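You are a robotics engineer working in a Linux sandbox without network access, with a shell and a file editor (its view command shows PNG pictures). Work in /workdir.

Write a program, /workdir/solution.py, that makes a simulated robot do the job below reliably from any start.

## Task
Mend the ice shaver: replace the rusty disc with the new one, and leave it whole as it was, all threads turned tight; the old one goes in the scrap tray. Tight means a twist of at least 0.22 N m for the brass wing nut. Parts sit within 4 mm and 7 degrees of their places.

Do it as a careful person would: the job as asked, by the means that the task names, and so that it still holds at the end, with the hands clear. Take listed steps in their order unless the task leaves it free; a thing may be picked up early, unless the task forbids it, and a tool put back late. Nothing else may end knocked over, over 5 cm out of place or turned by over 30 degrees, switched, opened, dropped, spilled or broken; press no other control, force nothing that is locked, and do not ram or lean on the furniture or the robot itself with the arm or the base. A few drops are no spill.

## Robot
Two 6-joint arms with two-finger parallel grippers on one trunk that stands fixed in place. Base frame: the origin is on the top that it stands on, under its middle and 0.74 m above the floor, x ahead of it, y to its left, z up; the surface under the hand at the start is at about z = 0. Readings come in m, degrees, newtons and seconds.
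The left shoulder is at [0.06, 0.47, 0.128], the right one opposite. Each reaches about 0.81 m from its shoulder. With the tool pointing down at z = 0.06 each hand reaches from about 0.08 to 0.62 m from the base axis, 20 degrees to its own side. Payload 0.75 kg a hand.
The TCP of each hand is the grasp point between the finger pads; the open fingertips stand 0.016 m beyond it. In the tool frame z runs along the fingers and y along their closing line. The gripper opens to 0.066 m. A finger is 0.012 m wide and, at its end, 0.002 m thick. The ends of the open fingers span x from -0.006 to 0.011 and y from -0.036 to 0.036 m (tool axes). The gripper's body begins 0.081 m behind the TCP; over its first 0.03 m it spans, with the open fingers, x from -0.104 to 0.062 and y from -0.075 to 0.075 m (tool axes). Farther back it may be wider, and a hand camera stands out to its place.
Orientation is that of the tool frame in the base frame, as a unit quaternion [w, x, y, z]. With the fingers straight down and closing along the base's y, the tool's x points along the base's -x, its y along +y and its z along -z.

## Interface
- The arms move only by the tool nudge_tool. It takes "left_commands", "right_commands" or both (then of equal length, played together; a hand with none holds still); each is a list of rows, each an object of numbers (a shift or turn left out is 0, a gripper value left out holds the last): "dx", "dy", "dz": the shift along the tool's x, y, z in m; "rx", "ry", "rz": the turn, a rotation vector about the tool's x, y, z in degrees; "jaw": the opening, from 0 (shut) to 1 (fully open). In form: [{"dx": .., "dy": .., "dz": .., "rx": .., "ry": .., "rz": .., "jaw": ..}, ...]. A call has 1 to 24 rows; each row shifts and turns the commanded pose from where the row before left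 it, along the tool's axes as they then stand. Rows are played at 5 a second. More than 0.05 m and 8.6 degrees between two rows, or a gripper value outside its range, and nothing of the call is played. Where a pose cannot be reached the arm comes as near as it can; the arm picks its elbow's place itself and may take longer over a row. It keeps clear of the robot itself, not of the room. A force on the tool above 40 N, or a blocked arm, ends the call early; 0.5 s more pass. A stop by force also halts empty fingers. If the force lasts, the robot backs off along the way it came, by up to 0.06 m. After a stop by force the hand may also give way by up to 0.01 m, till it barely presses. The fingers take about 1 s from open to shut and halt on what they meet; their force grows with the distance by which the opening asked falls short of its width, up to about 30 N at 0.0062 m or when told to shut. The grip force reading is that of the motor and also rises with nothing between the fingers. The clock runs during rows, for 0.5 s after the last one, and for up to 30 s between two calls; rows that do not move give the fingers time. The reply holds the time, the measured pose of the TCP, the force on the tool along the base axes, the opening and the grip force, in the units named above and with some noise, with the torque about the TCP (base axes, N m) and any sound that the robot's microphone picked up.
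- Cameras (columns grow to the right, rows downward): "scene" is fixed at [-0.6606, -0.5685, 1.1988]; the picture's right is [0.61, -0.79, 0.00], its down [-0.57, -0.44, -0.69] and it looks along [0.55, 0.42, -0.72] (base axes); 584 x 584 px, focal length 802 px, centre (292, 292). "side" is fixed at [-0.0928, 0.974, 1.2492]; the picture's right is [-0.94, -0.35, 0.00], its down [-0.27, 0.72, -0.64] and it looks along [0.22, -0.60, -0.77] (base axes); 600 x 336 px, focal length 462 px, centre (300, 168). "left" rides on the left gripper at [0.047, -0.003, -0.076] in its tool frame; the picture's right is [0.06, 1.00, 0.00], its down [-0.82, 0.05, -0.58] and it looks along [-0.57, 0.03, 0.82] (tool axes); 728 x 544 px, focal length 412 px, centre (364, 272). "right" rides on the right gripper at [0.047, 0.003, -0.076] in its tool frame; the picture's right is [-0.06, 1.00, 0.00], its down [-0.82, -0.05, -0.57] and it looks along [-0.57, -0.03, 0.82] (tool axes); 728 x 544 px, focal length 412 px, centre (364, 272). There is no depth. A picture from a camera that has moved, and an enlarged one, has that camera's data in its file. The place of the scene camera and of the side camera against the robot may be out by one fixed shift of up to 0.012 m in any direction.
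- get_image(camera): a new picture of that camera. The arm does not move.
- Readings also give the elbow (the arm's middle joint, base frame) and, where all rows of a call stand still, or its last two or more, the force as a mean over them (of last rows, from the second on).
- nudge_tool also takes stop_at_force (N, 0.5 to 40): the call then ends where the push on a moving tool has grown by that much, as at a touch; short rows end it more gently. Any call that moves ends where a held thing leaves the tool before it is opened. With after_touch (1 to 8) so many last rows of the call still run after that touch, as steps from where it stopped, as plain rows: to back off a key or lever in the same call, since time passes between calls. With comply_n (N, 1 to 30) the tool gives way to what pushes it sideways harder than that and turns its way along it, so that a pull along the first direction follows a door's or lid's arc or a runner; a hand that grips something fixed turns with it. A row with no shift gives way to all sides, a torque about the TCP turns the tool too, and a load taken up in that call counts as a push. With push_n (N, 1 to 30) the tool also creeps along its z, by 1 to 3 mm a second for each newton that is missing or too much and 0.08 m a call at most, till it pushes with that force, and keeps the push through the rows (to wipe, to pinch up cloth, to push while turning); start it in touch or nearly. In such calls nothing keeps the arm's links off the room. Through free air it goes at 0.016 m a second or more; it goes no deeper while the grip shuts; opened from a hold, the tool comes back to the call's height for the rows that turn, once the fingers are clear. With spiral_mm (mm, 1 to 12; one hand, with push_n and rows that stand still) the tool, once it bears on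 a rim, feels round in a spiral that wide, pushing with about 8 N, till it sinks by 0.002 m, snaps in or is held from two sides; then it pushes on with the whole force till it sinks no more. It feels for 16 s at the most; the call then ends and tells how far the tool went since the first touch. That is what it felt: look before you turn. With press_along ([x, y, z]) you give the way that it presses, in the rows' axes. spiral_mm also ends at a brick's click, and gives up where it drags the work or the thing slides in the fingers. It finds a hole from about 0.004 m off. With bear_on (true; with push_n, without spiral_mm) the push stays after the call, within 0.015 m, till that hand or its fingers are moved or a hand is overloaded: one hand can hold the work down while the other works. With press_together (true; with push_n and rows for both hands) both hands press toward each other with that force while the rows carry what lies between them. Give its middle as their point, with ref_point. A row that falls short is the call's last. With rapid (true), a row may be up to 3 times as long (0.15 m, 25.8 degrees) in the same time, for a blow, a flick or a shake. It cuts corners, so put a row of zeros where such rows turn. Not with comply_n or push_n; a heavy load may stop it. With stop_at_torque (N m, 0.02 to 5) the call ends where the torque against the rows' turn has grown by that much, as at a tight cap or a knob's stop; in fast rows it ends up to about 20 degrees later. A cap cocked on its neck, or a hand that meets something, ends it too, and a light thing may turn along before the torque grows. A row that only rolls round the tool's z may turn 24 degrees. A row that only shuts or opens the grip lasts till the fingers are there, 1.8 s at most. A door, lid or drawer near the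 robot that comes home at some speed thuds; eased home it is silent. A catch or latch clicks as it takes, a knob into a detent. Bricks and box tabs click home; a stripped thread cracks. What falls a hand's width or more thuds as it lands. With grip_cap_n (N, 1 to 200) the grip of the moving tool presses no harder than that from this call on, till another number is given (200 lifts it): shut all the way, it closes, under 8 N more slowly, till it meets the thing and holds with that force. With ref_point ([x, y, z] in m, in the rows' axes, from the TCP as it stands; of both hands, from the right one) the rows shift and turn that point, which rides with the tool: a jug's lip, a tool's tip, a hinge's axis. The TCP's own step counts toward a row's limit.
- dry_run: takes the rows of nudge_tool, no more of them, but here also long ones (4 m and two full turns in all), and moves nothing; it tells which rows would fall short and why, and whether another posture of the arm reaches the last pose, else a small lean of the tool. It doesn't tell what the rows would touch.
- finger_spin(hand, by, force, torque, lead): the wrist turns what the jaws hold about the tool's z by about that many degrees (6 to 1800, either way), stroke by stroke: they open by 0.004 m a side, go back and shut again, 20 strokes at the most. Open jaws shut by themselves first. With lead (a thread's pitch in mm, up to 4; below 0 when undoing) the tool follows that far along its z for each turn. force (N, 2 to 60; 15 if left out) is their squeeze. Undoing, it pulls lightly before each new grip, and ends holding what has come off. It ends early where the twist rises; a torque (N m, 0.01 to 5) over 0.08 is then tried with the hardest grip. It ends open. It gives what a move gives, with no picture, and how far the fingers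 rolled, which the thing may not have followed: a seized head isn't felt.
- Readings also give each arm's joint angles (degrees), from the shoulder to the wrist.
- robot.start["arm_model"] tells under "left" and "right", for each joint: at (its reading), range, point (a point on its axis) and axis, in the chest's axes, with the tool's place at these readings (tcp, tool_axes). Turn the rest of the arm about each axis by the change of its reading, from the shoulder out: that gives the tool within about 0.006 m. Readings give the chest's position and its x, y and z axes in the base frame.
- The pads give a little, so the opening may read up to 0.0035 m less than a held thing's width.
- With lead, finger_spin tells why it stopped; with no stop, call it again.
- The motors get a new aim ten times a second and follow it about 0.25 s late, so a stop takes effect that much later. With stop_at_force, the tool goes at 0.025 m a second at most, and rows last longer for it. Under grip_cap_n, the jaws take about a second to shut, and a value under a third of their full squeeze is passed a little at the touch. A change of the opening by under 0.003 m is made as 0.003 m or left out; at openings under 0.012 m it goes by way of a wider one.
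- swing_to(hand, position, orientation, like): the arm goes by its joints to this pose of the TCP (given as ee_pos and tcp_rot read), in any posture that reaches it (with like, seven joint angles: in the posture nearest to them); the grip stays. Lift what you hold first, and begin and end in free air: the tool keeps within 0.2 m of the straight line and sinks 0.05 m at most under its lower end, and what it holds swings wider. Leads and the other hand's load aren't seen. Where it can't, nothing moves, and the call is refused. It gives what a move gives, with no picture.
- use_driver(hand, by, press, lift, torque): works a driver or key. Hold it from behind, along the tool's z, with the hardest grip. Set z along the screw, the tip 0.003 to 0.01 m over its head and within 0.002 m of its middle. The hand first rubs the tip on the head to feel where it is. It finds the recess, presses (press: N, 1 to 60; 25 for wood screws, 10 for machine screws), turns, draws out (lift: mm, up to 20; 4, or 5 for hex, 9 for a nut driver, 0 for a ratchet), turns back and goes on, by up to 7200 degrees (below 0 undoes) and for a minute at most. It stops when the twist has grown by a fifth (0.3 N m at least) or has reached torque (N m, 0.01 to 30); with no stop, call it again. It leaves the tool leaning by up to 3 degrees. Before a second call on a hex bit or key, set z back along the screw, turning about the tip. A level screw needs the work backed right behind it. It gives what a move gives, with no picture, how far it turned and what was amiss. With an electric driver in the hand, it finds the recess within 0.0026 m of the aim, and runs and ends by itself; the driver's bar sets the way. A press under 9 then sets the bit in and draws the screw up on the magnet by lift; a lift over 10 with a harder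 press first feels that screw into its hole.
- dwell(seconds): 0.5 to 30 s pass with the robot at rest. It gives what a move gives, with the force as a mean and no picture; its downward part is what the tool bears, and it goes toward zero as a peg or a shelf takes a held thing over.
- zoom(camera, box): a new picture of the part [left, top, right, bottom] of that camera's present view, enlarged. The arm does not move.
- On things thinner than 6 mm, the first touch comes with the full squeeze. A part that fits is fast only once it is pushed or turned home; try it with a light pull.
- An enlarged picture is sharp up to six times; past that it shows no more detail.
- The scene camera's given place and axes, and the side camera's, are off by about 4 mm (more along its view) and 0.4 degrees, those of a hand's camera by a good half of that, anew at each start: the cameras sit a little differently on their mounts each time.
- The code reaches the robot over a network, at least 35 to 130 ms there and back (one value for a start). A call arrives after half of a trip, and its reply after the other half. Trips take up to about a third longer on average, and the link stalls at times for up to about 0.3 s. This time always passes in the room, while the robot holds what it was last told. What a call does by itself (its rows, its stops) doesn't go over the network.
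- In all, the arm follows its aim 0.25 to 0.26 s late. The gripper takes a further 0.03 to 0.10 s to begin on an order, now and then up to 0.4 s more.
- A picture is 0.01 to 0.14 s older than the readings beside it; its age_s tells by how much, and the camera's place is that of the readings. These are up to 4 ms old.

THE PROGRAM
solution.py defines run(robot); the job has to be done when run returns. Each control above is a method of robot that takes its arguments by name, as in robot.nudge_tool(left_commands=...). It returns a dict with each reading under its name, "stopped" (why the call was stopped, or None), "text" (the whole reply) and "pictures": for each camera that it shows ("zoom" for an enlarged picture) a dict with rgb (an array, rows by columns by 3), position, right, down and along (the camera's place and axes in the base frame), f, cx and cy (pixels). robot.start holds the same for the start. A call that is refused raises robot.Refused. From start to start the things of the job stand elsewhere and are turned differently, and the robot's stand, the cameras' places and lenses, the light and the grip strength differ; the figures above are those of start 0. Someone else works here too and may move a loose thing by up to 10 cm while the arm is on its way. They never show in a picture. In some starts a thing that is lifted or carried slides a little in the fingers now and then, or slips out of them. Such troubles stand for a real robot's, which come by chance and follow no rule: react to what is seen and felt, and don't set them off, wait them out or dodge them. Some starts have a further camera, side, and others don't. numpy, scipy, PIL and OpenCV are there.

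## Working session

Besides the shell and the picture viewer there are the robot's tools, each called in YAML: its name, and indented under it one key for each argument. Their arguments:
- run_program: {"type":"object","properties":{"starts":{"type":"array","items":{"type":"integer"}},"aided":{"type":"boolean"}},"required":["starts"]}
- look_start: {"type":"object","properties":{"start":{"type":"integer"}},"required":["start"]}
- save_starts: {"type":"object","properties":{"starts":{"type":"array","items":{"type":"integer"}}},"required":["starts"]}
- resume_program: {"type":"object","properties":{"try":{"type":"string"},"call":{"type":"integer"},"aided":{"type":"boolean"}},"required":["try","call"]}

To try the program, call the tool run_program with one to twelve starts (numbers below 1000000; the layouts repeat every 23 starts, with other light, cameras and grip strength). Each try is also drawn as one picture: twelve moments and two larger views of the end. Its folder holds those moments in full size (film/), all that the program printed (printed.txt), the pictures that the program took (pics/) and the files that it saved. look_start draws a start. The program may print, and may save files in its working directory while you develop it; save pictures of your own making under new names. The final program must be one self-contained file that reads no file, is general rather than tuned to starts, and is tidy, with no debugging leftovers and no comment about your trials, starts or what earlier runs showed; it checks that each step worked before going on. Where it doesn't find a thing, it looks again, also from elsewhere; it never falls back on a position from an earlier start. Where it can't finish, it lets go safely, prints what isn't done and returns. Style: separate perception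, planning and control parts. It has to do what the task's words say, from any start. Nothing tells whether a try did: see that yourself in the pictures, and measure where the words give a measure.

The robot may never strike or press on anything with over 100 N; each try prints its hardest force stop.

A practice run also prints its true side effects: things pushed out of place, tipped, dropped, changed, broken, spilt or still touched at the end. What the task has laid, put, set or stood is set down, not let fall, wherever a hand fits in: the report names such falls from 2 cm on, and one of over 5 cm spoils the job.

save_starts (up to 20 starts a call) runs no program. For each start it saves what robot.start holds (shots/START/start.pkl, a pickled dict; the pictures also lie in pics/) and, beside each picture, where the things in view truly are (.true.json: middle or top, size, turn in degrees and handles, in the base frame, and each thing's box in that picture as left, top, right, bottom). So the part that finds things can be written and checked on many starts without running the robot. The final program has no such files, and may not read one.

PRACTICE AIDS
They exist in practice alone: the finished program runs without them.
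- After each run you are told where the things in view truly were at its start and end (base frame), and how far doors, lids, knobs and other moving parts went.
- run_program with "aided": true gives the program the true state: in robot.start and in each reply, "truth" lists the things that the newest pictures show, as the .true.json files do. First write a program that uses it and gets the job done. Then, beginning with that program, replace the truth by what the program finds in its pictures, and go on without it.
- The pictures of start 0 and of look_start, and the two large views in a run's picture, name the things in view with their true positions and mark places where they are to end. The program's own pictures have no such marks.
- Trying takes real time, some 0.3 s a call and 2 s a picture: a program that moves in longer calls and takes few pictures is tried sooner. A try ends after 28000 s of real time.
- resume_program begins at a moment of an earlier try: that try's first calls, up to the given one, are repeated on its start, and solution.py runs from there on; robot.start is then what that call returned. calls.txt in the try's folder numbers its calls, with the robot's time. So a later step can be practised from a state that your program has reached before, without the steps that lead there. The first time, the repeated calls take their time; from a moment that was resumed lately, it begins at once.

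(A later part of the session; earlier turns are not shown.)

```bash
cd /workdir; cat src/50_plan.py src/20_shapes.py
```

```text
# =============================================================================
# Planning
# =============================================================================

class NoWay(Failure):
    """A hand cannot get to where it is wanted."""


def skin(bodies, step):
    """Points on the upper side and along the edges of bodies."""
    points = []
    for body in bodies:
        middle = centre_of(body)
        eye = middle + 200 * UP
        rays = unit(grid(middle, norm((corners_of([body]).max(0) - middle)[:2]), step) - eye)
        hits = cast([body], eye, rays)
        points.append((eye + hits.distance[:, None] * rays)[hits.material != WOOD])
        points += [apply(body.pose, solid.edges(apply(inverse(body.pose), eye), step)[0]) for solid in body.solids]
    return np.vstack(points)


def footprint(name):
    """Points on the table under a part, in its own axes."""
    points = skin([Body(PARTS[name].solids, pose())], CELL) * [1, 1, 0]
    return np.unique(np.round(points / (2 * CELL)), axis=0) * 2 * CELL


def underside(width, load=None):
    """Points on the lower side of a hand and of what it holds, in the tool's axes."""
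    points = skin(hand_bodies(pose(UP), width, load).values(), 8 * MM) - UP
    points = points[np.argsort(-points[:, 2])]
    return points[np.unique(np.round(points[:, :2] / (6 * MM)), axis=0, return_index=True)[1]]


@cache
def empty_underside(width):
    return underside(width)


def distance_map(free):
    """For each spot of the table, how far the nearest one is that is not free."""
    return cv2.distanceTransform(np.uint8(free), cv2.DIST_L2, 5) * CELL


class Relief:
    """How high things stand over each spot of the table, with a margin of some cells round them."""

    def __init__(self, bodies, margin):
        points = skin(bodies, CELL)
        heights = np.full(FLOOR.shape[:2], -1, np.float32)
        np.maximum.at(heights, cells(points), points[:, 2])
        self.heights = cv2.dilate(heights, cv2.getStructuringElement(cv2.MORPH_ELLIPSE, (2 * margin + 1,) * 2))

    def gap(self, points, floor=-1.0):
        """How far the points could sink before they met something."""
        return float((points[:, 2] - np.maximum(floor, self.heights[cells(points)])).min())


SLACK = 0.016  # the fingers open this much wider than a part
CLOSE = 0.03  # the last look at a part is from this height over the grip


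def hovering(tool):
    """The pose from which a hand first looks at what it is going to grip."""
    return raised(tool, CLOSE) @ pose(-0.06 * UP)


class Planner:
    """Chooses routes, views, grips and places to lay things down."""

    HEADROOM = 0.025
    CRUISE = 0.10  # no loose part stands higher, wherever it may have been moved to
    REACH = 0.565
    CORNERS = np.array([(0.11, -0.08, 0), (0.11, 0.12, 0)])  # of the way round the shaver's open side

    def __init__(self, bench, arms):
        self.bench, self.arms = bench, arms
        self.shunned = []  # places where a part could not be laid down

    def relief(self, arm, without=None, margin=2):
        bodies = [body for name, body in self.bench.bodies.items() if name != without]
        bodies += [body for other in self.arms if other is not arm for body in other.bodies().values()]
        if LEAFLET in self.bench.bodies:  # light and far out, where the arm sags most
            bodies += placed(pose(0.04 * UP), [self.bench.bodies[LEAFLET]])
        return Relief(bodies + [arm.bodies()[arm.side, "pedestal"]], margin)

    def stops(self, arm, goal):
        """The poses by way of which a hand goes to a goal; a nut is not carried over the open drum."""
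        start = arm.tool
        for corners in [(), *permutations(self.CORNERS, 1), *permutations(self.CORNERS)]:
            spots = np.array([position(start), *corners, position(goal)])[:, :2]
            nearest = np.linalg.norm(np.linspace(spots[:-1], spots[1:]), axis=2).min()
            if arm.load and arm.load.name in NUTS and nearest > 0.07:
                high = max(start, goal, key=height_of)
                return [pose(corner + height_of(high) * UP, high[:3, :3]) for corner in corners] + [goal]
        return [goal]

    def route(self, arm, goal):
        """Legs of joint angles that lead to a pose, clear over everything on the way."""
        relief, points = self.relief(arm), underside(arm.width, arm.load)
        start, end = arm.joints, arm.posture_for(goal)
        line = np.linspace(start, end, int(np.abs(end - start).max() / 3) + 3)
        tools = [arm.links(joints)[0] for joints in line]
        floor = self.CRUISE if norm((goal - arm.tool)[:2, 3]) > 0.06 or np.abs(end - start)[5] > 40 else 0.0
        options = []
        for bulge in (0, -0.05, 0.05, -0.1, 0.1, -0.2):
            frames = [shifted(tool, bulge * np.sin(angle) * unit((position(tool) - arm.foot) * [1, 1, 0]))
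                      for tool, angle in zip(tools, np.linspace(0, np.pi, len(tools)))]
            heights = np.array([height_of(frame) + max(0, self.HEADROOM - relief.gap(apply(frame, points), floor))
                                for frame in frames])
            heights = np.maximum(heights, np.maximum(np.r_[heights[1:], 0], np.r_[0, heights[:-1]]))
            heights = np.minimum(np.maximum.accumulate(heights), np.maximum.accumulate(heights[::-1])[::-1])
            frames = [raised(frame, height - height_of(frame)) for frame, height in zip(frames, heights)]
            path = [arm.joints_for(frame, joints) for frame, joints in zip(frames, line)]
            reached = [arm.links(joints)[0] for joints in path]
            if min(relief.gap(apply(tool, points)) for tool in reached) > 0.4 * self.HEADROOM:
                lean = max(norm(difference(frame, tool)[3:]) for frame, tool in zip(frames, reached))
                options.append((lean, path))
                if lean < 3:
                    break
        if not options or min(lean for lean, _ in options) > 20:
            raise NoWay("no clear way for the hand")
        _, path = min(options, key=lambda option: option[0])
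        legs = [arm.path_between(start, path[0]), path, arm.path_between(path[-1], end)]
        return [leg for leg, before in zip(legs, (start, path[0], path[-1])) if np.abs(leg - before).max() > 0.3]

    @staticmethod
    def fits(arm, tools, relief, points, clearance):
        """Whether a hand can get to each of some poses, and has room there."""
        if any(relief.gap(apply(tool, points), floor=-clearance) < clearance for tool in tools):
            return False
        for tool in tools:
            joints = arm.posture_for(tool)
            reached, pivots, _ = arm.links(joints)
            if norm(WEIGHTS * difference(tool, reached)) > 1.5 or abs(joints[5]) > 166:
                return False
            limbs = np.vstack([np.linspace(pivots[2], pivots[4], 30), apply(tool, -0.15 * UP)])
            if relief.gap(limbs, floor=0) < 0.05:
                return False
        return True

    def first_grip(self, arm, frame, some, relief, clearance):
        """The first of some grips for which a hand has room at a part in a pose, or None."""
        for grip in some:
            tool = frame @ grip.pose
            if self.fits(arm, (tool, hovering(tool)), relief, empty_underside(grip.width + SLACK), clearance):
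                return grip
        return None

    def grip_for(self, arm, name, begun=None):
        """The best grip on a part where it is; one that the hand has begun with is kept while it will do."""
        part, frame = PARTS[name], self.bench.pose(name)
        if self.bench.in_shaver(name):
            best = np.mean(STROKE) if name in NUTS else HEADING
            return min(part.grips, key=lambda grip: abs(wrap(heading_of(frame @ grip.pose) - best)))
        rest, frame = part.rest_near(frame), self.bench.resting(name, frame)
        reliefs = cache(partial(self.relief, arm, name))
        options = [([grip for grip in (*rest.grips, *rest.spares) if grip is begun], 1, 0)]
        options += [(some, margin, clearance)
                    for margin, some, clearance in product((2, 0), (rest.grips, rest.spares), (8 * MM, 0))]
        for some, margin, clearance in options:
            grip = some and self.first_grip(arm, frame, some, reliefs(margin), clearance)
            if grip:
                return grip
        raise NoWay(f"no room to grip the {name}")

    def views_of(self, arm, name):
        """Poses from which a hand's camera shows a part on the table: over its grip, then from all round."""
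        with suppress(NoWay):
            yield hovering(self.bench.pose(name) @ self.grip_for(arm, name).pose)
        body, relief = self.bench.bodies[name], self.relief(arm)
        others = [other for other in self.bench.bodies.values() if other is not body]
        points = corners_of([body])
        for height, lean, heading in product((0.1, 0.2), (0, 30), np.arange(12) * 150):
            tool = pose(centre_of(body), down(heading, lean)) @ pose((0.3 * height, 0, -height))
            eye = position(tool @ arm.calibration.mount)
            in_sight = cast(others, eye, unit(points - eye)).distance > np.linalg.norm(points - eye, axis=1) - 5 * MM
            if in_sight.mean() > 0.9 and self.fits(arm, [tool], relief, empty_underside(OPENING), 0.02):
                yield tool

    def seat_for(self, arm):
        """Of the poses in which the held part is at home, the one that suits the hand best."""
        part = PARTS[arm.load.name]
        seats = [part.home @ pose(yaw=yaw) for yaw in range(0, 360, min(part.period, 180))]
        return min(seats, key=lambda seat: abs(wrap(heading_of(seat @ inverse(arm.load.pose)) - HEADING)))

    def meeting(self, name, seat):
        """A part's seat, moved to where its loose mate now stands."""
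        mate = self.bench.bodies[PARTS[name].mate]
        top = apply(mate.pose, corners_of([Body(mate.solids, pose())])[:, 2].max() * UP)
        return pose(top * [1, 1, 0], yaw=wrap(yaw_of(mate.pose), 90) if name == WHEEL else 0) @ seat

    def room(self, arm, relief):
        """For each spot of the table, how far it is from the nearest one that the held part has to leave free."""
        name, free = arm.load.name, self.bench.bare & (relief.heights < 0)
        berth = 0.045 * (corners_of([Body(PARTS[name].solids, pose())])[:, 2].max() > 0.06)
        taken = [(place, 0.03) for place in self.shunned]
        if name in STACK and arm is self.arms[0]:
            taken.append((self.arms[1].foot, self.REACH + (0.04 if name in NUTS else 0.09)))
        if name != NEW_DISC and NEW_DISC in self.bench.bodies:
            taken.append((position(self.bench.pose(NEW_DISC)), 0.06 + berth))
        for centre, radius in taken:
            free &= np.linalg.norm(FLOOR - centre, axis=2) > radius
        return distance_map(free)

    def effort(self, arm, hands, spots, relief):
        """What speaks against each spot: a long way, a stretched or cramped arm, the table's edge, tall things."""
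        stretch = np.max([np.linalg.norm(spots - hand.foot, axis=1) for hand in hands], axis=0)
        effort = np.linalg.norm(spots[:, :2] - arm.carried[:2, 3], axis=1)
        effort += 4 * np.maximum(0, stretch - 0.42) + 4 * np.maximum(0, 0.23 - stretch)
        effort += (3 if arm.load.name in NUTS else 1) * np.maximum(0, 0.2 - distance_map(self.bench.table())[cells(spots)])
        if arm.load.name in (BAR, *NUTS):
            effort += 3 * np.maximum(0, 0.13 - distance_map(relief.heights < 0.06)[cells(spots)])
        return np.where(stretch < self.REACH, effort, np.inf)

    def places(self, arm, taker, relief, stance):
        """The free places for the held part in a stance, the best first."""
        room, under = self.room(arm, relief), footprint(arm.load.name)
        spots = grid(arm.foot, self.REACH, 3 * CELL)
        spots = spots[room[cells(spots)] > 0.015]
        effort, options = self.effort(arm, (arm, taker), spots, relief), []
        for angle in range(-180, 180, 30):
            turned = pose(yaw=HEADING + angle - heading_of(stance @ inverse(arm.load.pose)))
            margin = room[cells(spots[:, None] + apply(turned, under))].min(1)
            costs = effort + 8 * np.maximum(0, 0.02 - margin) + 0.0004 * abs(angle)
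            keep = (margin > 0) & np.isfinite(costs)
            options += [(cost, spot, turned) for cost, spot in zip(costs[keep], spots[keep])]
        return (shifted(turned, spot) @ stance for _, spot, turned in sorted(options, key=lambda option: option[0]))

    def parking(self, arm, taker):
        """A pose on the table for the held part, from where the taker can pick it up, or None."""
        part, grip = PARTS[arm.load.name], inverse(arm.load.pose)
        relief, points = self.relief(arm), empty_underside(round(arm.width, 3) + SLACK)
        for stance in part.stances:
            if apply(stance @ grip, points[points[:, 2] < -0.04])[:, 2].min() < 0:
                continue
            for place in self.places(arm, taker, relief, stance):
                tools = [raised(place, height) @ grip for height in (5 * MM, 0.05)]
                rest = self.bench.resting(arm.load.name, place)
                if self.fits(arm, tools, relief, points, 0.02) and self.first_grip(
                        taker, rest, part.rest_near(rest).grips, relief, 0.012):
                    return place
        return None

    def still_free(self, name, place):
        """Whether the latest pictures leave room for a part at a place."""
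        return self.bench.bare[cells(apply(place, footprint(name)))].mean() > 0.97

    def lookouts(self, arm):
        """Poses high over the table, from which a hand's camera sees what the arm can reach."""
        inward = -np.sign(arm.chain.points[0, 1])
        for bearing, glance in product((70, 25, -20, -65, -110), (0, 60)):
            spot = arm.foot + turn(inward * bearing * UP) @ [0.22, 0, 0.33]
            yield pose(spot, down(inward * (bearing + glance)))

    def search_posts(self, arm):
        """Poses from which a hand's camera sees the table round the shaver's feet, and then the lookouts."""
        relief = self.relief(arm)
        for bearing in range(0, 360, 60):
            tool = pose(turn(bearing * UP) @ [0.15, 0, 0.2], down(bearing + 180))
            if self.fits(arm, [tool], relief, empty_underside(OPENING), 0.02):
                yield tool
        yield from self.lookouts(arm)


# =============================================================================
# Drawings of the things and of the robot
# =============================================================================

WOOD, RED, DARK, WHITE, STEEL, BRASS, RUST, BROWN, HOLE, GREEN, FINGER = range(11)
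COLOURS = np.array([(195, 155, 95), (145, 28, 28), (45, 43, 42), (190, 185, 170), (150, 148, 142),
                    (190, 150, 35), (120, 80, 55), (85, 40, 20), (0, 0, 0), (50, 125, 80), (18, 17, 15)], float)

# Mean and spread of log(red / green), log(green / blue) and log(green), against the table's wood.
TINTS = {WOOD: ((0, 0, -0.15), (0.05, 0.06, 0.4)), RED: ((1.0, -0.25, -1.2), (0.27, 0.14, 0.6)),
         DARK: ((-0.14, -0.32, -1.5), (0.12, 0.13, 0.4)), WHITE: ((-0.16, -0.35, 0.1), (0.06, 0.07, 0.45)),
         STEEL: ((-0.16, -0.35, 0), (0.06, 0.07, 0.45)), BRASS: ((0.2, 0.75, -0.7), (0.3, 0.25, 0.9)),
         RUST: ((0.35, 0.04, -0.85), (0.08, 0.13, 0.45)), GREEN: ((-0.65, -0.1, -0.3), (0.08, 0.08, 0.45))}


def expected_contrast():
    """Direction of the colour change between two materials; zero where gloss makes it unsure."""
    table = unit(COLOURS[None] - COLOURS[:, None])
    unsure = [(STEEL, WHITE), (BRASS, WOOD), (STEEL, BRASS), (DARK, FINGER), (DARK, BROWN), (RED, BROWN)]
    for one, other in unsure + [(HOLE, material) for material in range(len(COLOURS))]:
        table[one, other] = table[other, one] = 0
    for grey in (STEEL, WHITE):
        table[WOOD, grey] = unit(np.array([-0.6, -0.1, 0.8]))
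        table[grey, WOOD] = -table[WOOD, grey]
    return table


def expected_clarity():
    """How far an edge between two materials can be relied on."""
    table = 1 - 0.6 * np.eye(len(COLOURS))
    table[FINGER, FINGER] = 0
    table[FINGER, DARK] = table[DARK, FINGER] = 0.3
    return table


CONTRAST, CLARITY = expected_contrast(), expected_clarity()


def box(xs, ys, zs, material, trust=1.0):
    return Hull([(x, y, z) for x in xs for y in ys for z in zs], material, trust)


def block(xs, ys, zs, material, trust=1.0):
    """A box, in millimetres."""
    return box(*(np.array(span) * MM for span in (xs, ys, zs)), material, trust)


def lathe(outer, low, high, material, inner=0.0, at=(0, 0), slot=0.0, trust=1.0):
    """A tube, in millimetres."""
    return Tube(outer * MM, low * MM, high * MM, material, inner * MM, np.array(at) * MM, slot * MM, trust)


SIDES = (-1, 1)
POST = 78
TRAY_FLOOR = 4 * MM


def draw_frame():
    solids = [block((46.1, 64.3), (-65, 65), (0, 5.8), RED), lathe(66, 70.5, 81.5, RED, inner=44.1),
              lathe(60.1, 81.5, 93.9, RED, inner=51.9, slot=18), lathe(44, 52, 70.4, STEEL, trust=0)]
    for s in SIDES:
        solids += [block((-64.5, 64.5), (s * 65, s * 97.7), (0, 6), RED),
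                   block((-13.5, 13.5), (s * 64, s * 89.9), (6, 81.2), RED),
                   lathe(8.8, 81.2, 150, RED, at=(0, s * POST)), lathe(3.7, 150, 166.5, STEEL, at=(0, s * POST)),
                   lathe(3, 166.5, 169.2, STEEL, at=(0, s * POST))]
        solids += [lathe(4.5, 6, 6.5, STEEL, at=(t * 47.5, s * 81.5)) for t in SIDES]
    return solids


def draw_disc(material):
    solids = [lathe(50, 0, 4, material), lathe(8, 4, 17.2, material)]
    solids += [block((s * 49, s * 60), (-5.7, 5.7), (0, 4), material) for s in SIDES]
    blade = block((12.9, 41), (3.9, 5.9), (3, 4.1), HOLE).corners
    return solids + [Hull(blade @ turn((9.35 + angle) * UP).T, HOLE) for angle in range(0, 360, 60)]


def draw_drum():
    return [lathe(50.1, 0, 51.8, WHITE, inner=46)] + [
        lathe(50.2, z - 0.9, z + 0.9, DARK, inner=49) for z in (15, 37)]


def draw_spindle():
    solids = [lathe(44.6, 9, 13, STEEL), lathe(6, 13, 93, STEEL), block((-3.55, 3.55), (-3.55, 3.55), (93, 108.9), STEEL)]
    return solids + [lathe(2, 0, 9, STEEL, at=turn(angle * UP)[:2, 0] * 30, trust=0) for angle in range(0, 360, 90)]


def draw_bar():
    return [block((-13.9, 13.9), (-91.9, 91.9), (0, 11.9), RED), lathe(12.6, 11.9, 26.1, BRASS, inner=7.3)] + [
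        lathe(4.8, 11.8, 12, HOLE, at=(0, s * POST)) for s in SIDES]


def draw_nut():
    wing = [(6, 1.9), (16.85, 7.75), (19.8, 15.35), (16.9, 22.4), (11.05, 21.6), (6, 9)]
    return [lathe(8.1, 0, 10.7, BRASS, inner=4.8)] + [
        Hull(np.array([(t * 1.7, s * y, z) for y, z in wing for t in SIDES]) * MM, BRASS) for s in SIDES]


def draw_wheel():
    solids = [lathe(49.9, 2, 11.4, DARK, inner=40.3), lathe(7.8, 11.4, 38.5, BROWN, at=(0, -41.9), trust=0.3)]
    for s in SIDES:
        solids += [block((s * 4.45, s * 13.5), (-13.5, 13.5), (0, 17.6), DARK),
                   block((-4.45, 4.45), (s * 4.45, s * 13.5), (0, 17.6), DARK),
                   block((s * 13.5, s * 41), (-4.5, 4.5), (4, 9.2), DARK),
                   block((-4.5, 4.5), (s * 13.5, s * 41), (4, 9.2), DARK)]
    return solids


def draw_finger(side):
    """One finger in the tool's axes, with the jaws shut."""
    blade = [(x, y, z) for x, z in ((8.4, 16.1), (-1.7, 16.0)) for y in (0, 1.5)]
    blade += [(x, y, z) for x, z in ((20.5, -45.2), (-23.6, -45.8)) for y in (6.07, 29)]
    root = [(x, y, z) for y in (5.5, 24) for x, z in ((25, -45), (30, -49), (32, -57), (30, -72), (-17, -72), (-17, -45))]
    return [Hull(np.array(corners) * [1, side, 1] * MM, FINGER, trust) for corners, trust in ((blade, 1), (root, 0))]


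def draw_tray():
    solids = [block((-72, 72), (-77, 77), (0, TRAY_FLOOR / MM), GREEN, trust=0)]
    for s in SIDES:
        solids += [block((s * 72, s * 75), (-70, 70), (0, 22), GREEN), block((-65, 65), (s * 77, s * 80), (0, 22), GREEN)]
    return solids


def draw_leaflet():
    def prism(section, half, trust):
        return Hull(np.array([(x, s * half, z) for x, z in section for s in SIDES]) * MM, WHITE, trust)
    return [prism([(-96, 1), (-95, 0), (57, 264), (58, 263)], 210, 1), prism([(-94, 0), (96, 0), (57, 258)], 205, 0)]


def draw_mast():
    """The camera mast, in the base frame."""
    pole = [lathe(24, z, z + 1, DARK, at=(x, 0)).corners for x, z in ((-3, 80), (-168, 580))]
    return [lathe(46, 0, 45, STEEL, trust=0), lathe(36, 45, 90, DARK, trust=0), Hull(np.vstack(pole), DARK, 0)]


def draw_limbs(joints):
    """An arm's links, between the given points."""
    knob = block((-28, 28), (-28, 28), (-28, 28), DARK).corners
    return [Hull(np.vstack([knob + one, knob + other]), DARK, 0) for one, other in zip(joints, joints[1:])]


FRAME = draw_frame()
FINGERS = {side: draw_finger(side) for side in SIDES}
PALM = [block((-25, 25), (-75, 75), (-110, -79), DARK, 0), block((-104, -25), (-32, 32), (-120, -81), DARK, 0),
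        block((25, 63), (-20, 20), (-110, -72), DARK, 0)]
PEDESTAL = [lathe(106, 0, 90, DARK, trust=0), lathe(62, 90, 160, DARK, trust=0),
            block((-230, 0), (-80, 80), (0, 97), DARK, trust=0)]  # as wide as the robot keeps clear of it

HEADING = -90  # of the hand while it works on the shaver
STROKE = (-135, 45)  # the headings between which it turns a nut
PADS = np.array([3, 0, 12]) * MM  # where the fingers hold a part, in the tool's axes
OPENING = 0.066
PITCH = 1.2 * MM

Grip = namedtuple("Grip", "pose width")
Rest = namedtuple("Rest", "pose grips spares")  # a way to lie on the table; spare grips only do to lay a part elsewhere


def grips(spot, width, step, first=0):
    """Grips from above, every step degrees round a part, the best first; spot is the tool's place at heading 0."""
    turns = sorted(wrap(np.arange(0, 360, step)), key=lambda angle: (abs(wrap(angle, 180)), abs(angle)))
    return [Grip(pose(yaw=HEADING + first + angle) @ pose(np.array(spot) * MM, down(0)), width * MM) for angle in turns]


def leaning(upright, leans=(0, 15, -15, 30, -30)):
    """The same grips with the hand leaning about its pads."""
    return [Grip(raised(frame, 2 * MM * bool(lean)) @ motion(np.r_[0, 0, 0, 0, lean, 0], PADS), width)
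            for lean in leans for frame, width in upright]


def carried_by(frame, some):
    return [Grip(frame @ grip.pose, grip.width) for grip in some]


def tipped(solids, angle, roll=0):
    """The pose of a part that touches the table, turned about its z by roll and then about its y."""
    rotation = turn([0, angle, 0]) @ turn(roll * UP)
    return pose(-min((solid.corners @ rotation[2]).min() for solid in solids) * UP, rotation)


def fallen(frame, righting, spares):
    """A rest other than upright, from grips that are given in the table's axes."""
    return Rest(frame, carried_by(inverse(frame), righting), carried_by(inverse(frame), spares))


@dataclass
class Part:
    solids: list
    period: float  # the span of turns in which it looks different
    home: np.ndarray = None  # its pose in the shaver
    entry: float = None  # its height over home where it comes free
    grips: list = ()  # those with which it can be fitted
    spares: list = ()
    mate: str = None  # the loose part that it has to meet on its way home
    gate: float = None  # the height by which it has met its mate
    falls: list = ()  # the rests in which it may end after a slip
    sway: tuple = ()  # tilts from which it rocks back upright

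    @property
    def rests(self):
        return [Rest(pose(), self.grips, self.spares), *self.falls]

    @property
    def stances(self):
        """The poses in which it may be let go on the table, the best first."""
        return [pose(), *(tipped(self.solids, angle) for angle in self.sway), *(rest.pose for rest in self.falls)]

    def rest_near(self, frame):
        return max(self.rests, key=lambda rest: rest.pose[2, :3] @ frame[2, :3])


WHEEL, BAR, SPINDLE, DRUM = "hand wheel", "cross bar", "press spindle", "ice drum"
OLD_DISC, NEW_DISC, NUTS = "rusty disc", "new disc", ("left wing nut", "right wing nut")
SHAVER, TRAY, LEAFLET, MAST = "shaver's frame", "scrap tray", "leaflet", "mast"
STACK = (DRUM, SPINDLE, BAR, *NUTS, WHEEL)  # what lies over the disc, from the bottom up


def describe_wheel():
    hub = partial(grips, (3, 0, 28), 26.4)
    return Part(draw_wheel(), 360, pose(0.185 * UP), 0.016, hub(180), leaning(hub(90)), SPINDLE, 0.009)


def describe_bar():
    middle = grips((3, 0, 19.5), 27.7, 180)
    along = [grip for y in (0, 20, -20, 40, -40) for grip in carried_by(pose((0, y * MM, 0)), leaning(middle))]
    return Part(draw_bar(), 180, pose(0.150 * UP), 0.051, middle, along, SPINDLE, 0.027)


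def describe_spindle():
    square = grips((3, 0, 111.5), 7.5, 90)
    return Part(draw_spindle(), 90, pose(0.092 * UP), 0.046, square, leaning(square), DRUM, 0.028)


def describe_drum():
    wall = grips((3, 48.2, 50), 2.5, 15)
    return Part(draw_drum(), 15, pose(0.086 * UP), 0.008, wall, leaning(wall + grips((3, -48.2, 50), 2.5, 15)))


def describe_disc(material):
    boss = grips((3, 0, 23.5), 15.4, 15)
    return Part(draw_disc(material), 180, pose(0.082 * UP), 0.012, boss, leaning(boss))


def describe_nut(side):
    """A fallen nut is taken by the tips of its wings, with the hand leaning over to its top as far as it can."""
    solids = draw_nut()
    body, tips = partial(grips, width=15.4, step=180), partial(grips, width=39.6, step=180, first=90)
    standing = [grip for yaw in (0, 20, -20) for grip in body((3, 0, 19.5), first=yaw)] + tips((3, 0, 25))
    by_tips = carried_by(pose((14.5 * MM, 0, 0)), tips((3, 0, 17)))
    aslant = [grip for s in SIDES for grip in
              carried_by(pose((11 * MM, s * 4.2 * MM, 0)), grips((3, 0, 17), 33, 180, first=90 - s * 45))]
    righting = leaning(by_tips[:1], [42]) + leaning(by_tips[1:], [-52])
    spares = [grip for some in (by_tips, aslant) for grip in leaning(some, (0, 20, -20, 40, -40))]
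    falls = [fallen(tipped(solids, *angles), righting, spares) for angles in ((118.7, 0), (90, 0), (90, 19), (90, -19))]
    return Part(solids, 180, pose((0, side * POST * MM, 0.1622)), 0.007, body((0, 0, 19.5)), leaning(standing),
                falls=falls, sway=(18, -18, 24, -24))


PARTS = {WHEEL: describe_wheel(), BAR: describe_bar(), SPINDLE: describe_spindle(), DRUM: describe_drum(),
         OLD_DISC: describe_disc(RUST), NEW_DISC: describe_disc(STEEL), NUTS[0]: describe_nut(1),
         NUTS[1]: describe_nut(-1), TRAY: Part(draw_tray(), 180), LEAFLET: Part(draw_leaflet(), 90)}
```

```bash
cd /workdir; cat src/30_vision.py; cat dev/replay.py; cat lg
```

```text
# =============================================================================
# Perception
# =============================================================================

class Picture:
    """One picture with its pinhole camera."""

    def __init__(self, data, camera=None):
        self.rgb = data["rgb"].astype(np.float32)
        self.focal = float(data["f"])
        self.centre = np.array([data["cx"], data["cy"]]) - 0.5
        self.size = np.array(self.rgb.shape[1::-1])
        axes = Rotation.from_matrix(np.c_[data["right"], data["down"], data["along"]]).as_matrix()
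        self.camera = pose(data["position"], axes) if camera is None else camera
        self._blurred, self._likeness = {}, {}

    @property
    def eye(self):
        return self.camera[:3, 3]

    def seen_from(self, camera):
        """The same picture with its camera at another pose."""
        other = copy.copy(self)
        other.camera = camera
        return other

    def project(self, points):
        local = (points - self.eye) @ self.camera[:3, :3]
        return self.centre + self.focal * local[..., :2] / np.maximum(local[..., 2:], 1e-4)

    def rays(self, pixels):
        local = np.c_[(pixels - self.centre) / self.focal, np.ones(len(pixels))]
        return unit(local @ self.camera[:3, :3].T)

    def shows(self, pixels, margin=3):
        return ((pixels > margin) & (pixels < self.size - 1 - margin)).all(-1)

    def colours(self, pixels, blur):
        """Colours at a two-dimensional array of pixel positions."""
        if blur not in self._blurred:
            self._blurred[blur] = cv2.GaussianBlur(self.rgb, (0, 0), blur)
        return cv2.remap(self._blurred[blur], pixels.astype(np.float32), None,
                         cv2.INTER_LINEAR, borderMode=cv2.BORDER_REPLICATE)

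    def likeness(self, material):
        """How much each pixel looks like a material (0 to 1), whatever the light."""
        if material not in self._likeness:
            red, green, blue = np.moveaxis(np.log(cv2.GaussianBlur(self.rgb, (0, 0), 0.8) + 8), -1, 0)
            tints = np.stack([red - green, green - blue, green], -1)
            wood = tints[::3, ::3][((tints > (0, 0.27, 4.2)) & (tints < (0.4, 0.7, 5.6))).all(-1)[::3, ::3]]
            mean, spread = TINTS[material]
            centre = mean + (np.median(wood, axis=0) if len(wood) > 500 else np.array([0.19, 0.4, 5.0]))
            distance = (((tints - centre) / spread) ** 2).sum(-1)
            self._likeness[material] = (1 / (1 + (distance / 6) ** 3)).astype(np.float32)
        return self._likeness[material]

    def patch(self, points, detail):
        """A square grid of pixels that covers some points, with a margin."""
        pixels = np.clip(self.project(points), -self.size, 2 * self.size)
        low, high = pixels.min(0), pixels.max(0)
        ticks = np.linspace(1.15 * low - 0.15 * high, 1.15 * high - 0.15 * low, detail)
        return np.stack(np.meshgrid(*ticks.T), -1).reshape(-1, 2)

    def pixel_grid(self, cell, margin=0):
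        """The middles of square cells that tile the picture and a margin of cells round it."""
        columns, rows = (np.arange(-margin, count + margin) for count in self.size // cell)
        return (np.stack(np.meshgrid(columns, rows), -1) + 0.5) * cell - 0.5


Body = namedtuple("Body", "solids pose")
Hits = namedtuple("Hits", "distance normal material")
Edges = namedtuple("Edges", "point normal contrast weight owner")
Support = namedtuple("Support", "share count")


def cast(bodies, eye, rays):
    """What each ray meets first."""
    distance = np.where(rays[:, 2] < -1e-3, -eye[2] / np.minimum(rays[:, 2], -1e-3), 5.0)
    normal = np.tile(UP, (len(rays), 1))
    material = np.full(len(rays), WOOD)
    for body in bodies:
        origin = apply(inverse(body.pose), eye)
        local = rays @ body.pose[:3, :3]
        offsets = np.array([solid.centre for solid in body.solids]) - origin
        reach = (offsets ** 2).sum(1) - np.array([solid.radius for solid in body.solids]) ** 2
        close = offsets @ local.T > np.where(reach > 0, np.sqrt(np.abs(reach)), -np.inf)[:, None]
        for solid, mask in zip(body.solids, close):
            index = np.flatnonzero(mask)
            if len(index):
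                found, facing = solid.hit(origin, local[index])
                nearer = found < distance[index]
                index = index[nearer]
                distance[index], material[index] = found[nearer], solid.material
                normal[index] = facing[nearer] @ body.pose[:3, :3].T
    return Hits(distance, normal, material)


def outline(picture, bodies, spacing):
    """Points along all edges of the bodies, with their directions, weights and owners."""
    rows = []
    for owner, body in enumerate(bodies):
        eye = apply(inverse(body.pose), picture.eye)
        for solid in body.solids:
            if solid.trust > 0:
                point, tangent = solid.edges(eye, spacing * norm(solid.centre - eye) / picture.focal)
                rows.append((apply(body.pose, point), tangent @ body.pose[:3, :3].T,
                             np.full(len(point), solid.trust), np.full(len(point), owner)))
    return [np.concatenate(column) for column in zip(*rows)]


def visible_edges(picture, bodies, others, spacing=5.0):
    """The edges of the bodies that the picture should show, and their index in the outline."""
    points, tangents, weights, owners = outline(picture, bodies, spacing)
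    pixels = picture.project(points)
    along = (picture.project(points + 1e-4 * tangents) - pixels) / 1e-4
    depth = np.linalg.norm(points - picture.eye, axis=1)
    weights = weights * np.minimum(1, np.linalg.norm(along, axis=1) * depth / picture.focal)
    scene = list(bodies) + list(others)
    index = np.flatnonzero(picture.shows(pixels))
    index = index[cast(scene, picture.eye, picture.rays(pixels[index])).distance > depth[index] - 0.3 * MM]
    normals = unit(along[index] @ [[0, 1], [-1, 0]])
    before, after = (cast(scene, picture.eye, picture.rays(pixels[index] + side * normals))
                     for side in (-1.5, 1.5))
    crease = (before.normal * after.normal).sum(1) < 0.7
    step = np.abs(before.distance - after.distance) > 5 * MM + 12 * depth[index] / picture.focal
    differs = before.material != after.material
    covered = np.minimum(before.distance, after.distance) < depth[index] - 12 * MM
    keep = (crease | step | differs) & ~covered
    weights = weights[index] * CLARITY[before.material, after.material]
    keep &= weights > 0
    edges = (points[index], normals, CONTRAST[before.material, after.material], weights, owners[index])
    return Edges(*(column[keep] for column in edges)), index[keep]


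def edge_response(picture, pixels, edges, offsets, blur):
    """How much the picture looks like each edge, at offsets across it (0 to 1)."""
    step = offsets[1] - offsets[0]
    across = np.r_[offsets[0] - step, offsets, offsets[-1] + step]
    line = pixels[:, None] + across[:, None] * edges.normal[:, None]
    sideways = 1.5 * edges.normal[:, None] @ [[0, 1], [-1, 0]]
    colours = sum(picture.colours(line + k * sideways, blur) for k in (-1, 0, 1)) / 3
    slope = (colours[:, 2:] - colours[:, :-2]) / (2 * step) * np.hypot(blur, 0.8)
    slope = slope / (colours.mean((1, 2))[:, None, None] + 40)
    size = np.linalg.norm(slope, axis=2)
    agreement = np.einsum("nsc,nc->ns", slope, edges.contrast) / (size + 1e-9)
    signed = np.abs(edges.contrast).sum(1, keepdims=True) > 0
    size = size * np.where(signed, np.clip(0.45 + 0.9 * agreement, 0.05, 1), 1)
    return size / (size + 0.07)


def edge_candidates(picture, edges, reach, count=4):
    """The likeliest offsets of each edge in the picture, and their strengths."""
    step = max(0.5, reach / 16)
    offsets = np.arange(-reach - step, reach + 1.5 * step, step)
    response = edge_response(picture, picture.project(edges.point), edges, offsets, max(0.6, step))
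    left, middle, right = response[:, :-2], response[:, 1:-1], response[:, 2:]
    peaks = np.where((middle > left) & (middle >= right) & (middle > 0.16), middle, 0)
    exact = offsets[1:-1] + step * 0.5 * (left - right) / np.minimum(left - 2 * middle + right, -1e-6)
    best = np.argsort(-peaks, axis=1)[:, :count]
    strength = np.take_along_axis(peaks, best, 1)
    return np.where(strength > 0, np.take_along_axis(exact, best, 1), 0), strength


def edge_jacobian(picture, edges, pivot):
    """Pixels that each edge moves across itself per unit of a twist about pivot."""
    local = (edges.point - picture.eye) @ picture.camera[:3, :3]
    gradient = np.c_[edges.normal, -(edges.normal * local[:, :2]).sum(1) / local[:, 2]]
    gradient = (gradient * picture.focal / local[:, 2:]) @ picture.camera[:3, :3].T
    return np.c_[gradient, np.radians(np.cross(edges.point - pivot, gradient))]


def weigh_candidates(misses, strength, width):
    """Soft choice among the candidates of each edge; weak or distant ones count for little."""
    likelihood = strength ** 2 * np.exp(-0.5 * (misses / width) ** 2)
    return likelihood / (likelihood.sum(1, keepdims=True) + 0.04)


class Mover:
    """Bodies and cameras that a fit may move as one.

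    freedom is a 6 x n matrix; each column is a twist about pivot of one standard deviation.
    """

    def __init__(self, pivot, freedom, bodies=(), pictures=()):
        self.pivot, self.freedom = np.array(pivot, float), np.asarray(freedom, float)
        self.bodies, self.pictures = list(bodies), list(pictures)
        self.amount = np.zeros(self.freedom.shape[1])
        self.spread = self.freedom @ self.freedom.T

    @property
    def motion(self):
        return motion(self.freedom @ self.amount, self.pivot)


def loose(shift, angle):
    """Freedom to shift and turn every way; each is one value or one for each axis."""
    return np.diag(np.r_[np.broadcast_to(shift, 3), np.broadcast_to(angle, 3)])


def moved(frame, movers):
    for mover in reversed(movers):
        frame = mover.motion @ frame
    return frame


def brass_overlap(pictures, scene, name):
    """How far the brass in the pictures coincides with the drawing of a body (0 to 1)."""
    others = [body for other, body in scene.items() if other != name]
    both, either = 0.0, 1e-9
    for picture in pictures:
        pixels = picture.patch(corners_of([scene[name]]), 32)
        pixels = pixels[picture.shows(pixels)]
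        own, rest = (cast(bodies, picture.eye, picture.rays(pixels)) for bodies in ([scene[name]], others))
        columns, rows = np.round(pixels).astype(int).T
        seen, drawn = picture.likeness(BRASS)[rows, columns], own.distance < rest.distance
        both += seen[drawn].sum()
        either += drawn.sum() + seen[~drawn & (rest.material != BRASS)].sum()
    return both / either


def edge_equations(view, picture, scene, names, movers, reach):
    """For each edge in a moved view of a picture: how the movers shift it, and where it may be."""
    edges, _ = visible_edges(view, [scene[name] for name in names],
                             [body for name, body in scene.items() if name not in names])
    if not len(edges.point):
        return None
    blocks = []
    for mover in movers:
        sign = np.array([(name in mover.bodies) - (picture in mover.pictures) for name in names])
        jacobian = edge_jacobian(view, edges, apply(mover.motion, mover.pivot))
        blocks.append(sign[edges.owner, None] * (jacobian @ mover.freedom))
    leeway = np.hypot(1.1, 0.45 * MM * view.focal / np.linalg.norm(edges.point - view.eye, axis=1))
    return np.hstack(blocks), *edge_candidates(view, edges, reach), leeway, edges.weight, edges.owner


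def fit(pictures, scene, names, movers, reach=6.0):
    """Move the movers until the named bodies of the scene match the pictures.

    reach is how many pixels the first guess may be off.  Returns for each name the
    share of its edges that was found and how many were expected.  Edges alone are
    too easily found for a small nut, so its colour has to bear them out.
    """
    stages = [max(reach / 2 ** k, 2.5) for k in range(max(0, int(np.ceil(np.log2(reach / 2.5)))) + 1)]
    bounds = np.cumsum([len(mover.amount) for mover in movers])[:-1]
    for stage in stages + [2.5]:
        bodies = {name: Body(body.solids, moved(body.pose, [m for m in movers if name in m.bodies]))
                  for name, body in scene.items()}
        views = [picture.seen_from(moved(picture.camera, [m for m in movers if picture in m.pictures]))
                 for picture in pictures]
        rows = [edge_equations(*pair, bodies, names, movers, stage) for pair in zip(views, pictures)]
        if not any(rows):
            return {name: Support(0.0, 0.0) for name in names}
        jacobian, offsets, strength, leeway, weight, owner = map(np.concatenate, zip(*filter(None, rows)))
        amount = np.concatenate([mover.amount for mover in movers])
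        change = np.zeros_like(amount)
        for width in np.geomspace(stage / 2, max(stage / 5, 0.6), 10):
            misses = offsets - (jacobian @ change)[:, None]
            shares = weigh_candidates(misses, strength, width) * weight[:, None] / (width + 1.5) ** 2
            information = jacobian.T @ (jacobian * shares.sum(1)[:, None]) + np.eye(len(amount))
            change = np.linalg.solve(information, jacobian.T @ (shares * offsets).sum(1) - amount)
        covariance = np.linalg.inv(information)
        for mover, index in zip(movers, np.split(np.arange(len(amount)), bounds)):
            mover.amount = (amount + change)[index]
            mover.spread = mover.freedom @ covariance[np.ix_(index, index)] @ mover.freedom.T
    found = weight * (np.where(np.abs(misses) < leeway[:, None], strength, 0).max(1) > 0.25)
    supports = {}
    for index, name in enumerate(names):
        expected = weight[owner == index].sum()
        colour = min(1.0, brass_overlap(views, bodies, name) / 0.45) if name in NUTS else 1.0
        supports[name] = Support(colour * found[owner == index].sum() / (expected + 1e-9), expected)
    return supports


def overall(supports):
    """The supports of several bodies taken together."""
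    count = sum(support.count for support in supports)
    return Support(sum(support.share * support.count for support in supports) / (count + 1e-9), count)


def materials_at(picture, bodies, pixels):
    return cast(bodies, picture.eye, picture.rays(pixels.reshape(-1, 2))).material.reshape(pixels.shape[:2])


def aim_at_red(picture, bodies, others, reach, cell=6):
    """Turn of the camera that lays the drawn red paint over the red in the picture."""
    margin = int(reach / cell) + 1
    inner, outer = picture.pixel_grid(cell), picture.pixel_grid(cell, margin)
    seen = cv2.resize(picture.likeness(RED), inner.shape[1::-1], interpolation=cv2.INTER_AREA)
    seen = (seen - 0.4) * (materials_at(picture, others, inner) == WOOD)
    drawn = materials_at(picture, bodies, outer) == RED
    scores = cv2.matchTemplate(cv2.GaussianBlur(np.float32(drawn), (0, 0), 1), np.float32(seen), cv2.TM_CCORR)
    shift = (margin - np.array(np.unravel_index(scores.argmax(), scores.shape))[::-1]) * cell
    middle = outer[drawn].mean(0) if drawn.any() else picture.centre
    drawn_ray, seen_ray = picture.rays(np.array([middle, middle + shift]))
    return motion(np.r_[0, 0, 0, np.degrees(np.cross(seen_ray, drawn_ray))], picture.eye)


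def placed(frame, bodies):
    return [Body(body.solids, frame @ body.pose) for body in bodies]


def corners_of(bodies):
    return np.vstack([apply(body.pose, solid.corners) for body in bodies for solid in body.solids])


def centre_of(body):
    corners = corners_of([body])
    return (corners.min(0) + corners.max(0)) / 2


def coverage(picture, bodies):
    """For each pixel, the material of the bodies that it shows and the height of that spot."""
    pixels = picture.pixel_grid(4)
    rays = picture.rays(pixels.reshape(-1, 2))
    hits = cast(bodies, picture.eye, rays)
    layers = np.c_[hits.material, picture.eye[2] + hits.distance * rays[:, 2]].reshape(*pixels.shape)
    return np.moveaxis(cv2.resize(layers, tuple(picture.size), interpolation=cv2.INTER_NEAREST), -1, 0)


class ColourSearch:
    """Looks for a thing by its colours, wherever known bodies neither hide it nor look like it."""

    ALIKE = {STEEL: WHITE, WHITE: STEEL}

    def __init__(self, picture, known):
        self.picture, self.maps = picture, {}
        self.shown, heights = coverage(picture, known)
        self.hidden = (self.shown != WOOD) & (heights > 0.025)

    def evidence(self, material, points):
        """Above zero where a point shows the material, below where it shows another, zero where it is hidden."""
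        if material not in self.maps:
            free = ~self.hidden & (self.shown != material) & (self.shown != self.ALIKE.get(material, material))
            self.maps[material] = np.pad(free * (self.picture.likeness(material) - 0.3), 1)
        pixels = np.clip(self.picture.project(points) + 1.5, 0, self.picture.size + 1).astype(int)
        return self.maps[material][pixels[..., 1], pixels[..., 0]]

    def scores(self, bodies, shifts, detail):
        """For each shift of the bodies: how well their colours match and differ from what is round them."""
        picture = self.picture
        rays = picture.rays(picture.patch(corners_of(bodies), detail))
        hits = cast(bodies, picture.eye, rays)
        points = picture.eye + hits.distance[:, None] * rays
        inside = hits.material != WOOD
        size = 1 + 2 * (detail // 14)
        around = (cv2.dilate(np.uint8(inside).reshape(detail, detail), np.ones((size, size))).ravel() > 0) & ~inside
        if not around.any():
            return np.zeros(len(shifts))
        total = -self.evidence(np.bincount(hits.material[inside]).argmax(), points[around] + shifts[:, None]).mean(1)
        for material in TINTS.keys() & set(hits.material[inside]):
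            own = self.evidence(material, points[hits.material == material] + shifts[:, None])
            total += 1.3 * own.sum(1) / inside.sum()
        return total

    def scan(self, thing, rests, places, detail):
        """The best score at each place, with the pose that gives it."""
        middle = places[np.linalg.norm(places - np.median(places, axis=0), axis=1).argmin()]
        table = np.array([self.scores(placed(shifted(rest, middle), thing), places - middle, detail) for rest in rests])
        return table.max(0), [shifted(rests[best], place) for best, place in zip(table.argmax(0), places)]

    def candidates(self, thing, period, centre, reach, rest=np.eye(4)):
        """Up to three likely poses of a thing (bodies in its own axes) within reach of centre, the best first."""
        size = np.linalg.norm(corners_of(placed(rest, thing))[:, :2], axis=1).max()
        step = np.clip(size / 4, 6 * MM, 0.02)
        places = grid(centre * [1, 1, 0], reach, step)
        places = places[self.picture.shows(self.picture.project(places), -0.1 * self.picture.size[0])]
        found = []
        if len(places):
            coarse, fine = ([pose(yaw=yaw) @ rest for yaw in wrap(np.arange(0, period, by), period)] for by in (22.5, 7.5))
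            scores, _ = self.scan(thing, coarse, places, 16)
            while len(found) < 3 and scores.max() > 0.2:
                peak = places[scores.argmax()]
                scores[np.linalg.norm(places - peak, axis=1) < size] = 0
                close, poses = self.scan(thing, fine, grid(peak, 1.34 * step, step / 3), 44)
                found.append((close.max(), poses[close.argmax()]))
        return [frame for _, frame in sorted(found, key=lambda candidate: -candidate[0])]
"""replay.py RUN CALL... : re-run the looks at these calls with the present code and draw them to /tmp/a.png"""
import sys,glob,os; sys.path.insert(0,'/workdir/dev')
from harness import *
from PIL import Image
def overlay(pic,groups,others=(),scale=1.3,spacing=3):
    im=cv2.resize(pic.rgb.astype(np.uint8),None,fx=scale,fy=scale,interpolation=cv2.INTER_CUBIC)
    cols=[(0,255,255),(0,255,0),(255,0,255),(60,120,255),(255,255,255),(255,255,0),(255,128,0)]
    for k,b in enumerate(groups):
        if not any(s.trust>0 for s in b.solids): continue
        e,_=visible_edges(pic,[b],[g for g in groups if g is not b]+list(others),spacing)
        for p in (pic.project(e.point)+0.5)*scale-0.5:
            cv2.circle(im,(int(round(p[0]*16)),int(round(p[1]*16))),8,cols[k%len(cols)],-1,cv2.LINE_AA,4)
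    return im
def sheet(ims,cols,out='/tmp/a.png',maxw=1900):
    h=max(i.shape[0] for i in ims);w=max(i.shape[1] for i in ims); cols=min(cols,len(ims))
    W=np.zeros((h*((len(ims)+cols-1)//cols),w*cols,3),np.uint8)
    for k,i in enumerate(ims): W[(k//cols)*h:(k//cols)*h+i.shape[0],(k%cols)*w:(k%cols)*w+i.shape[1]]=i
    if W.shape[1]>maxw: W=cv2.resize(W,None,fx=maxw/W.shape[1],fy=maxw/W.shape[1],interpolation=cv2.INTER_AREA)
    Image.fromarray(W).save(out)
def picfile(run,n):
    calls=[int(l.split()[0]) for l in open(run+'/calls.txt') if l.split() and l.split()[-1] in('get_image','zoom')]
    files=sorted((f for f in glob.glob(run+'/pics/*.png') if not os.path.basename(f).startswith('000')),key=lambda f:int(os.path.basename(f).split('_')[0]))
    return dict(zip(calls[::-1],files[::-1]))[n]
class Fake:
    def __init__(s,run,pics): s.run,s.pics=run,list(pics)
    def get_image(s,**k):
        n,c,d=s.pics.pop(0); G.n=n
        return {'pictures':{c:{**d,'rgb':np.array(Image.open(picfile(s.run,n)).convert("RGB"))}}}
    zoom=get_image
def rundir(r): return glob.glob(f'/workdir/runs/{r}*')[0] if not os.path.isdir(r) else r
def load(f):
    run=os.path.dirname(os.path.dirname(f))
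    blob,pics,G.truth,G.origin=pickle.load(open(f,'rb')); e,name,a=pickle.loads(blob)
    e.link.robot=Fake(run,pics); e.link.start=pickle.load(open(run+'/start.pkl','rb'))
    for n,b in e.bench.bodies.items():
        if n in PARTS: e.bench.put(n,b.pose)
    return e,name,a
def replay(f):
    e,name,a=load(f)
    try: getattr(e,name)(*a)
    except Failure as x: print('   ',x)
    return e,name,a
def drawn(fitted):
    pictures,scene,names,movers,reach,r=fitted
    B={n:Body(b.solids,moved(b.pose,[m for m in movers if n in m.bodies])) for n,b in scene.items()}
    return [overlay(p.seen_from(moved(p.camera,[m for m in movers if p in m.pictures])),[B[n] for n in names],[b for n,b in B.items() if n not in names]) for p in pictures]
def snap(run,call): return [f for f in sorted(glob.glob(rundir(run)+'/snaps/*.pkl')) if int(os.path.basename(f)[:4])<=call][-1]
if __name__=='__main__':
    ims=[]
    for c in sys.argv[2:]:
        f=snap(sys.argv[1],int(c)) if '_' not in c else glob.glob(rundir(sys.argv[1])+f'/snaps/*{c}*')[0]
        e,name,a=replay(f)
        if G.fits: ims+=drawn(G.fits[-1] if name in('measure','check_load') else max(G.fits,key=lambda x:overall(x[5].values()).share))
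    sheet(ims,2)
#!/bin/bash
# lg RUN FROM TO [width]
d=$(ls -d /workdir/runs/$1* | head -1); f=$d/log.txt; [ -f $f ] || f=$d/printed.txt
awk -v a=$2 -v b=$3 '{ if (match($0,/^  \[ *[0-9]+/)) n=substr($0,4,RLENGTH-3)+0; if (n>=a && n<=b) print }' $f | cut -c1-${4:-250}
```

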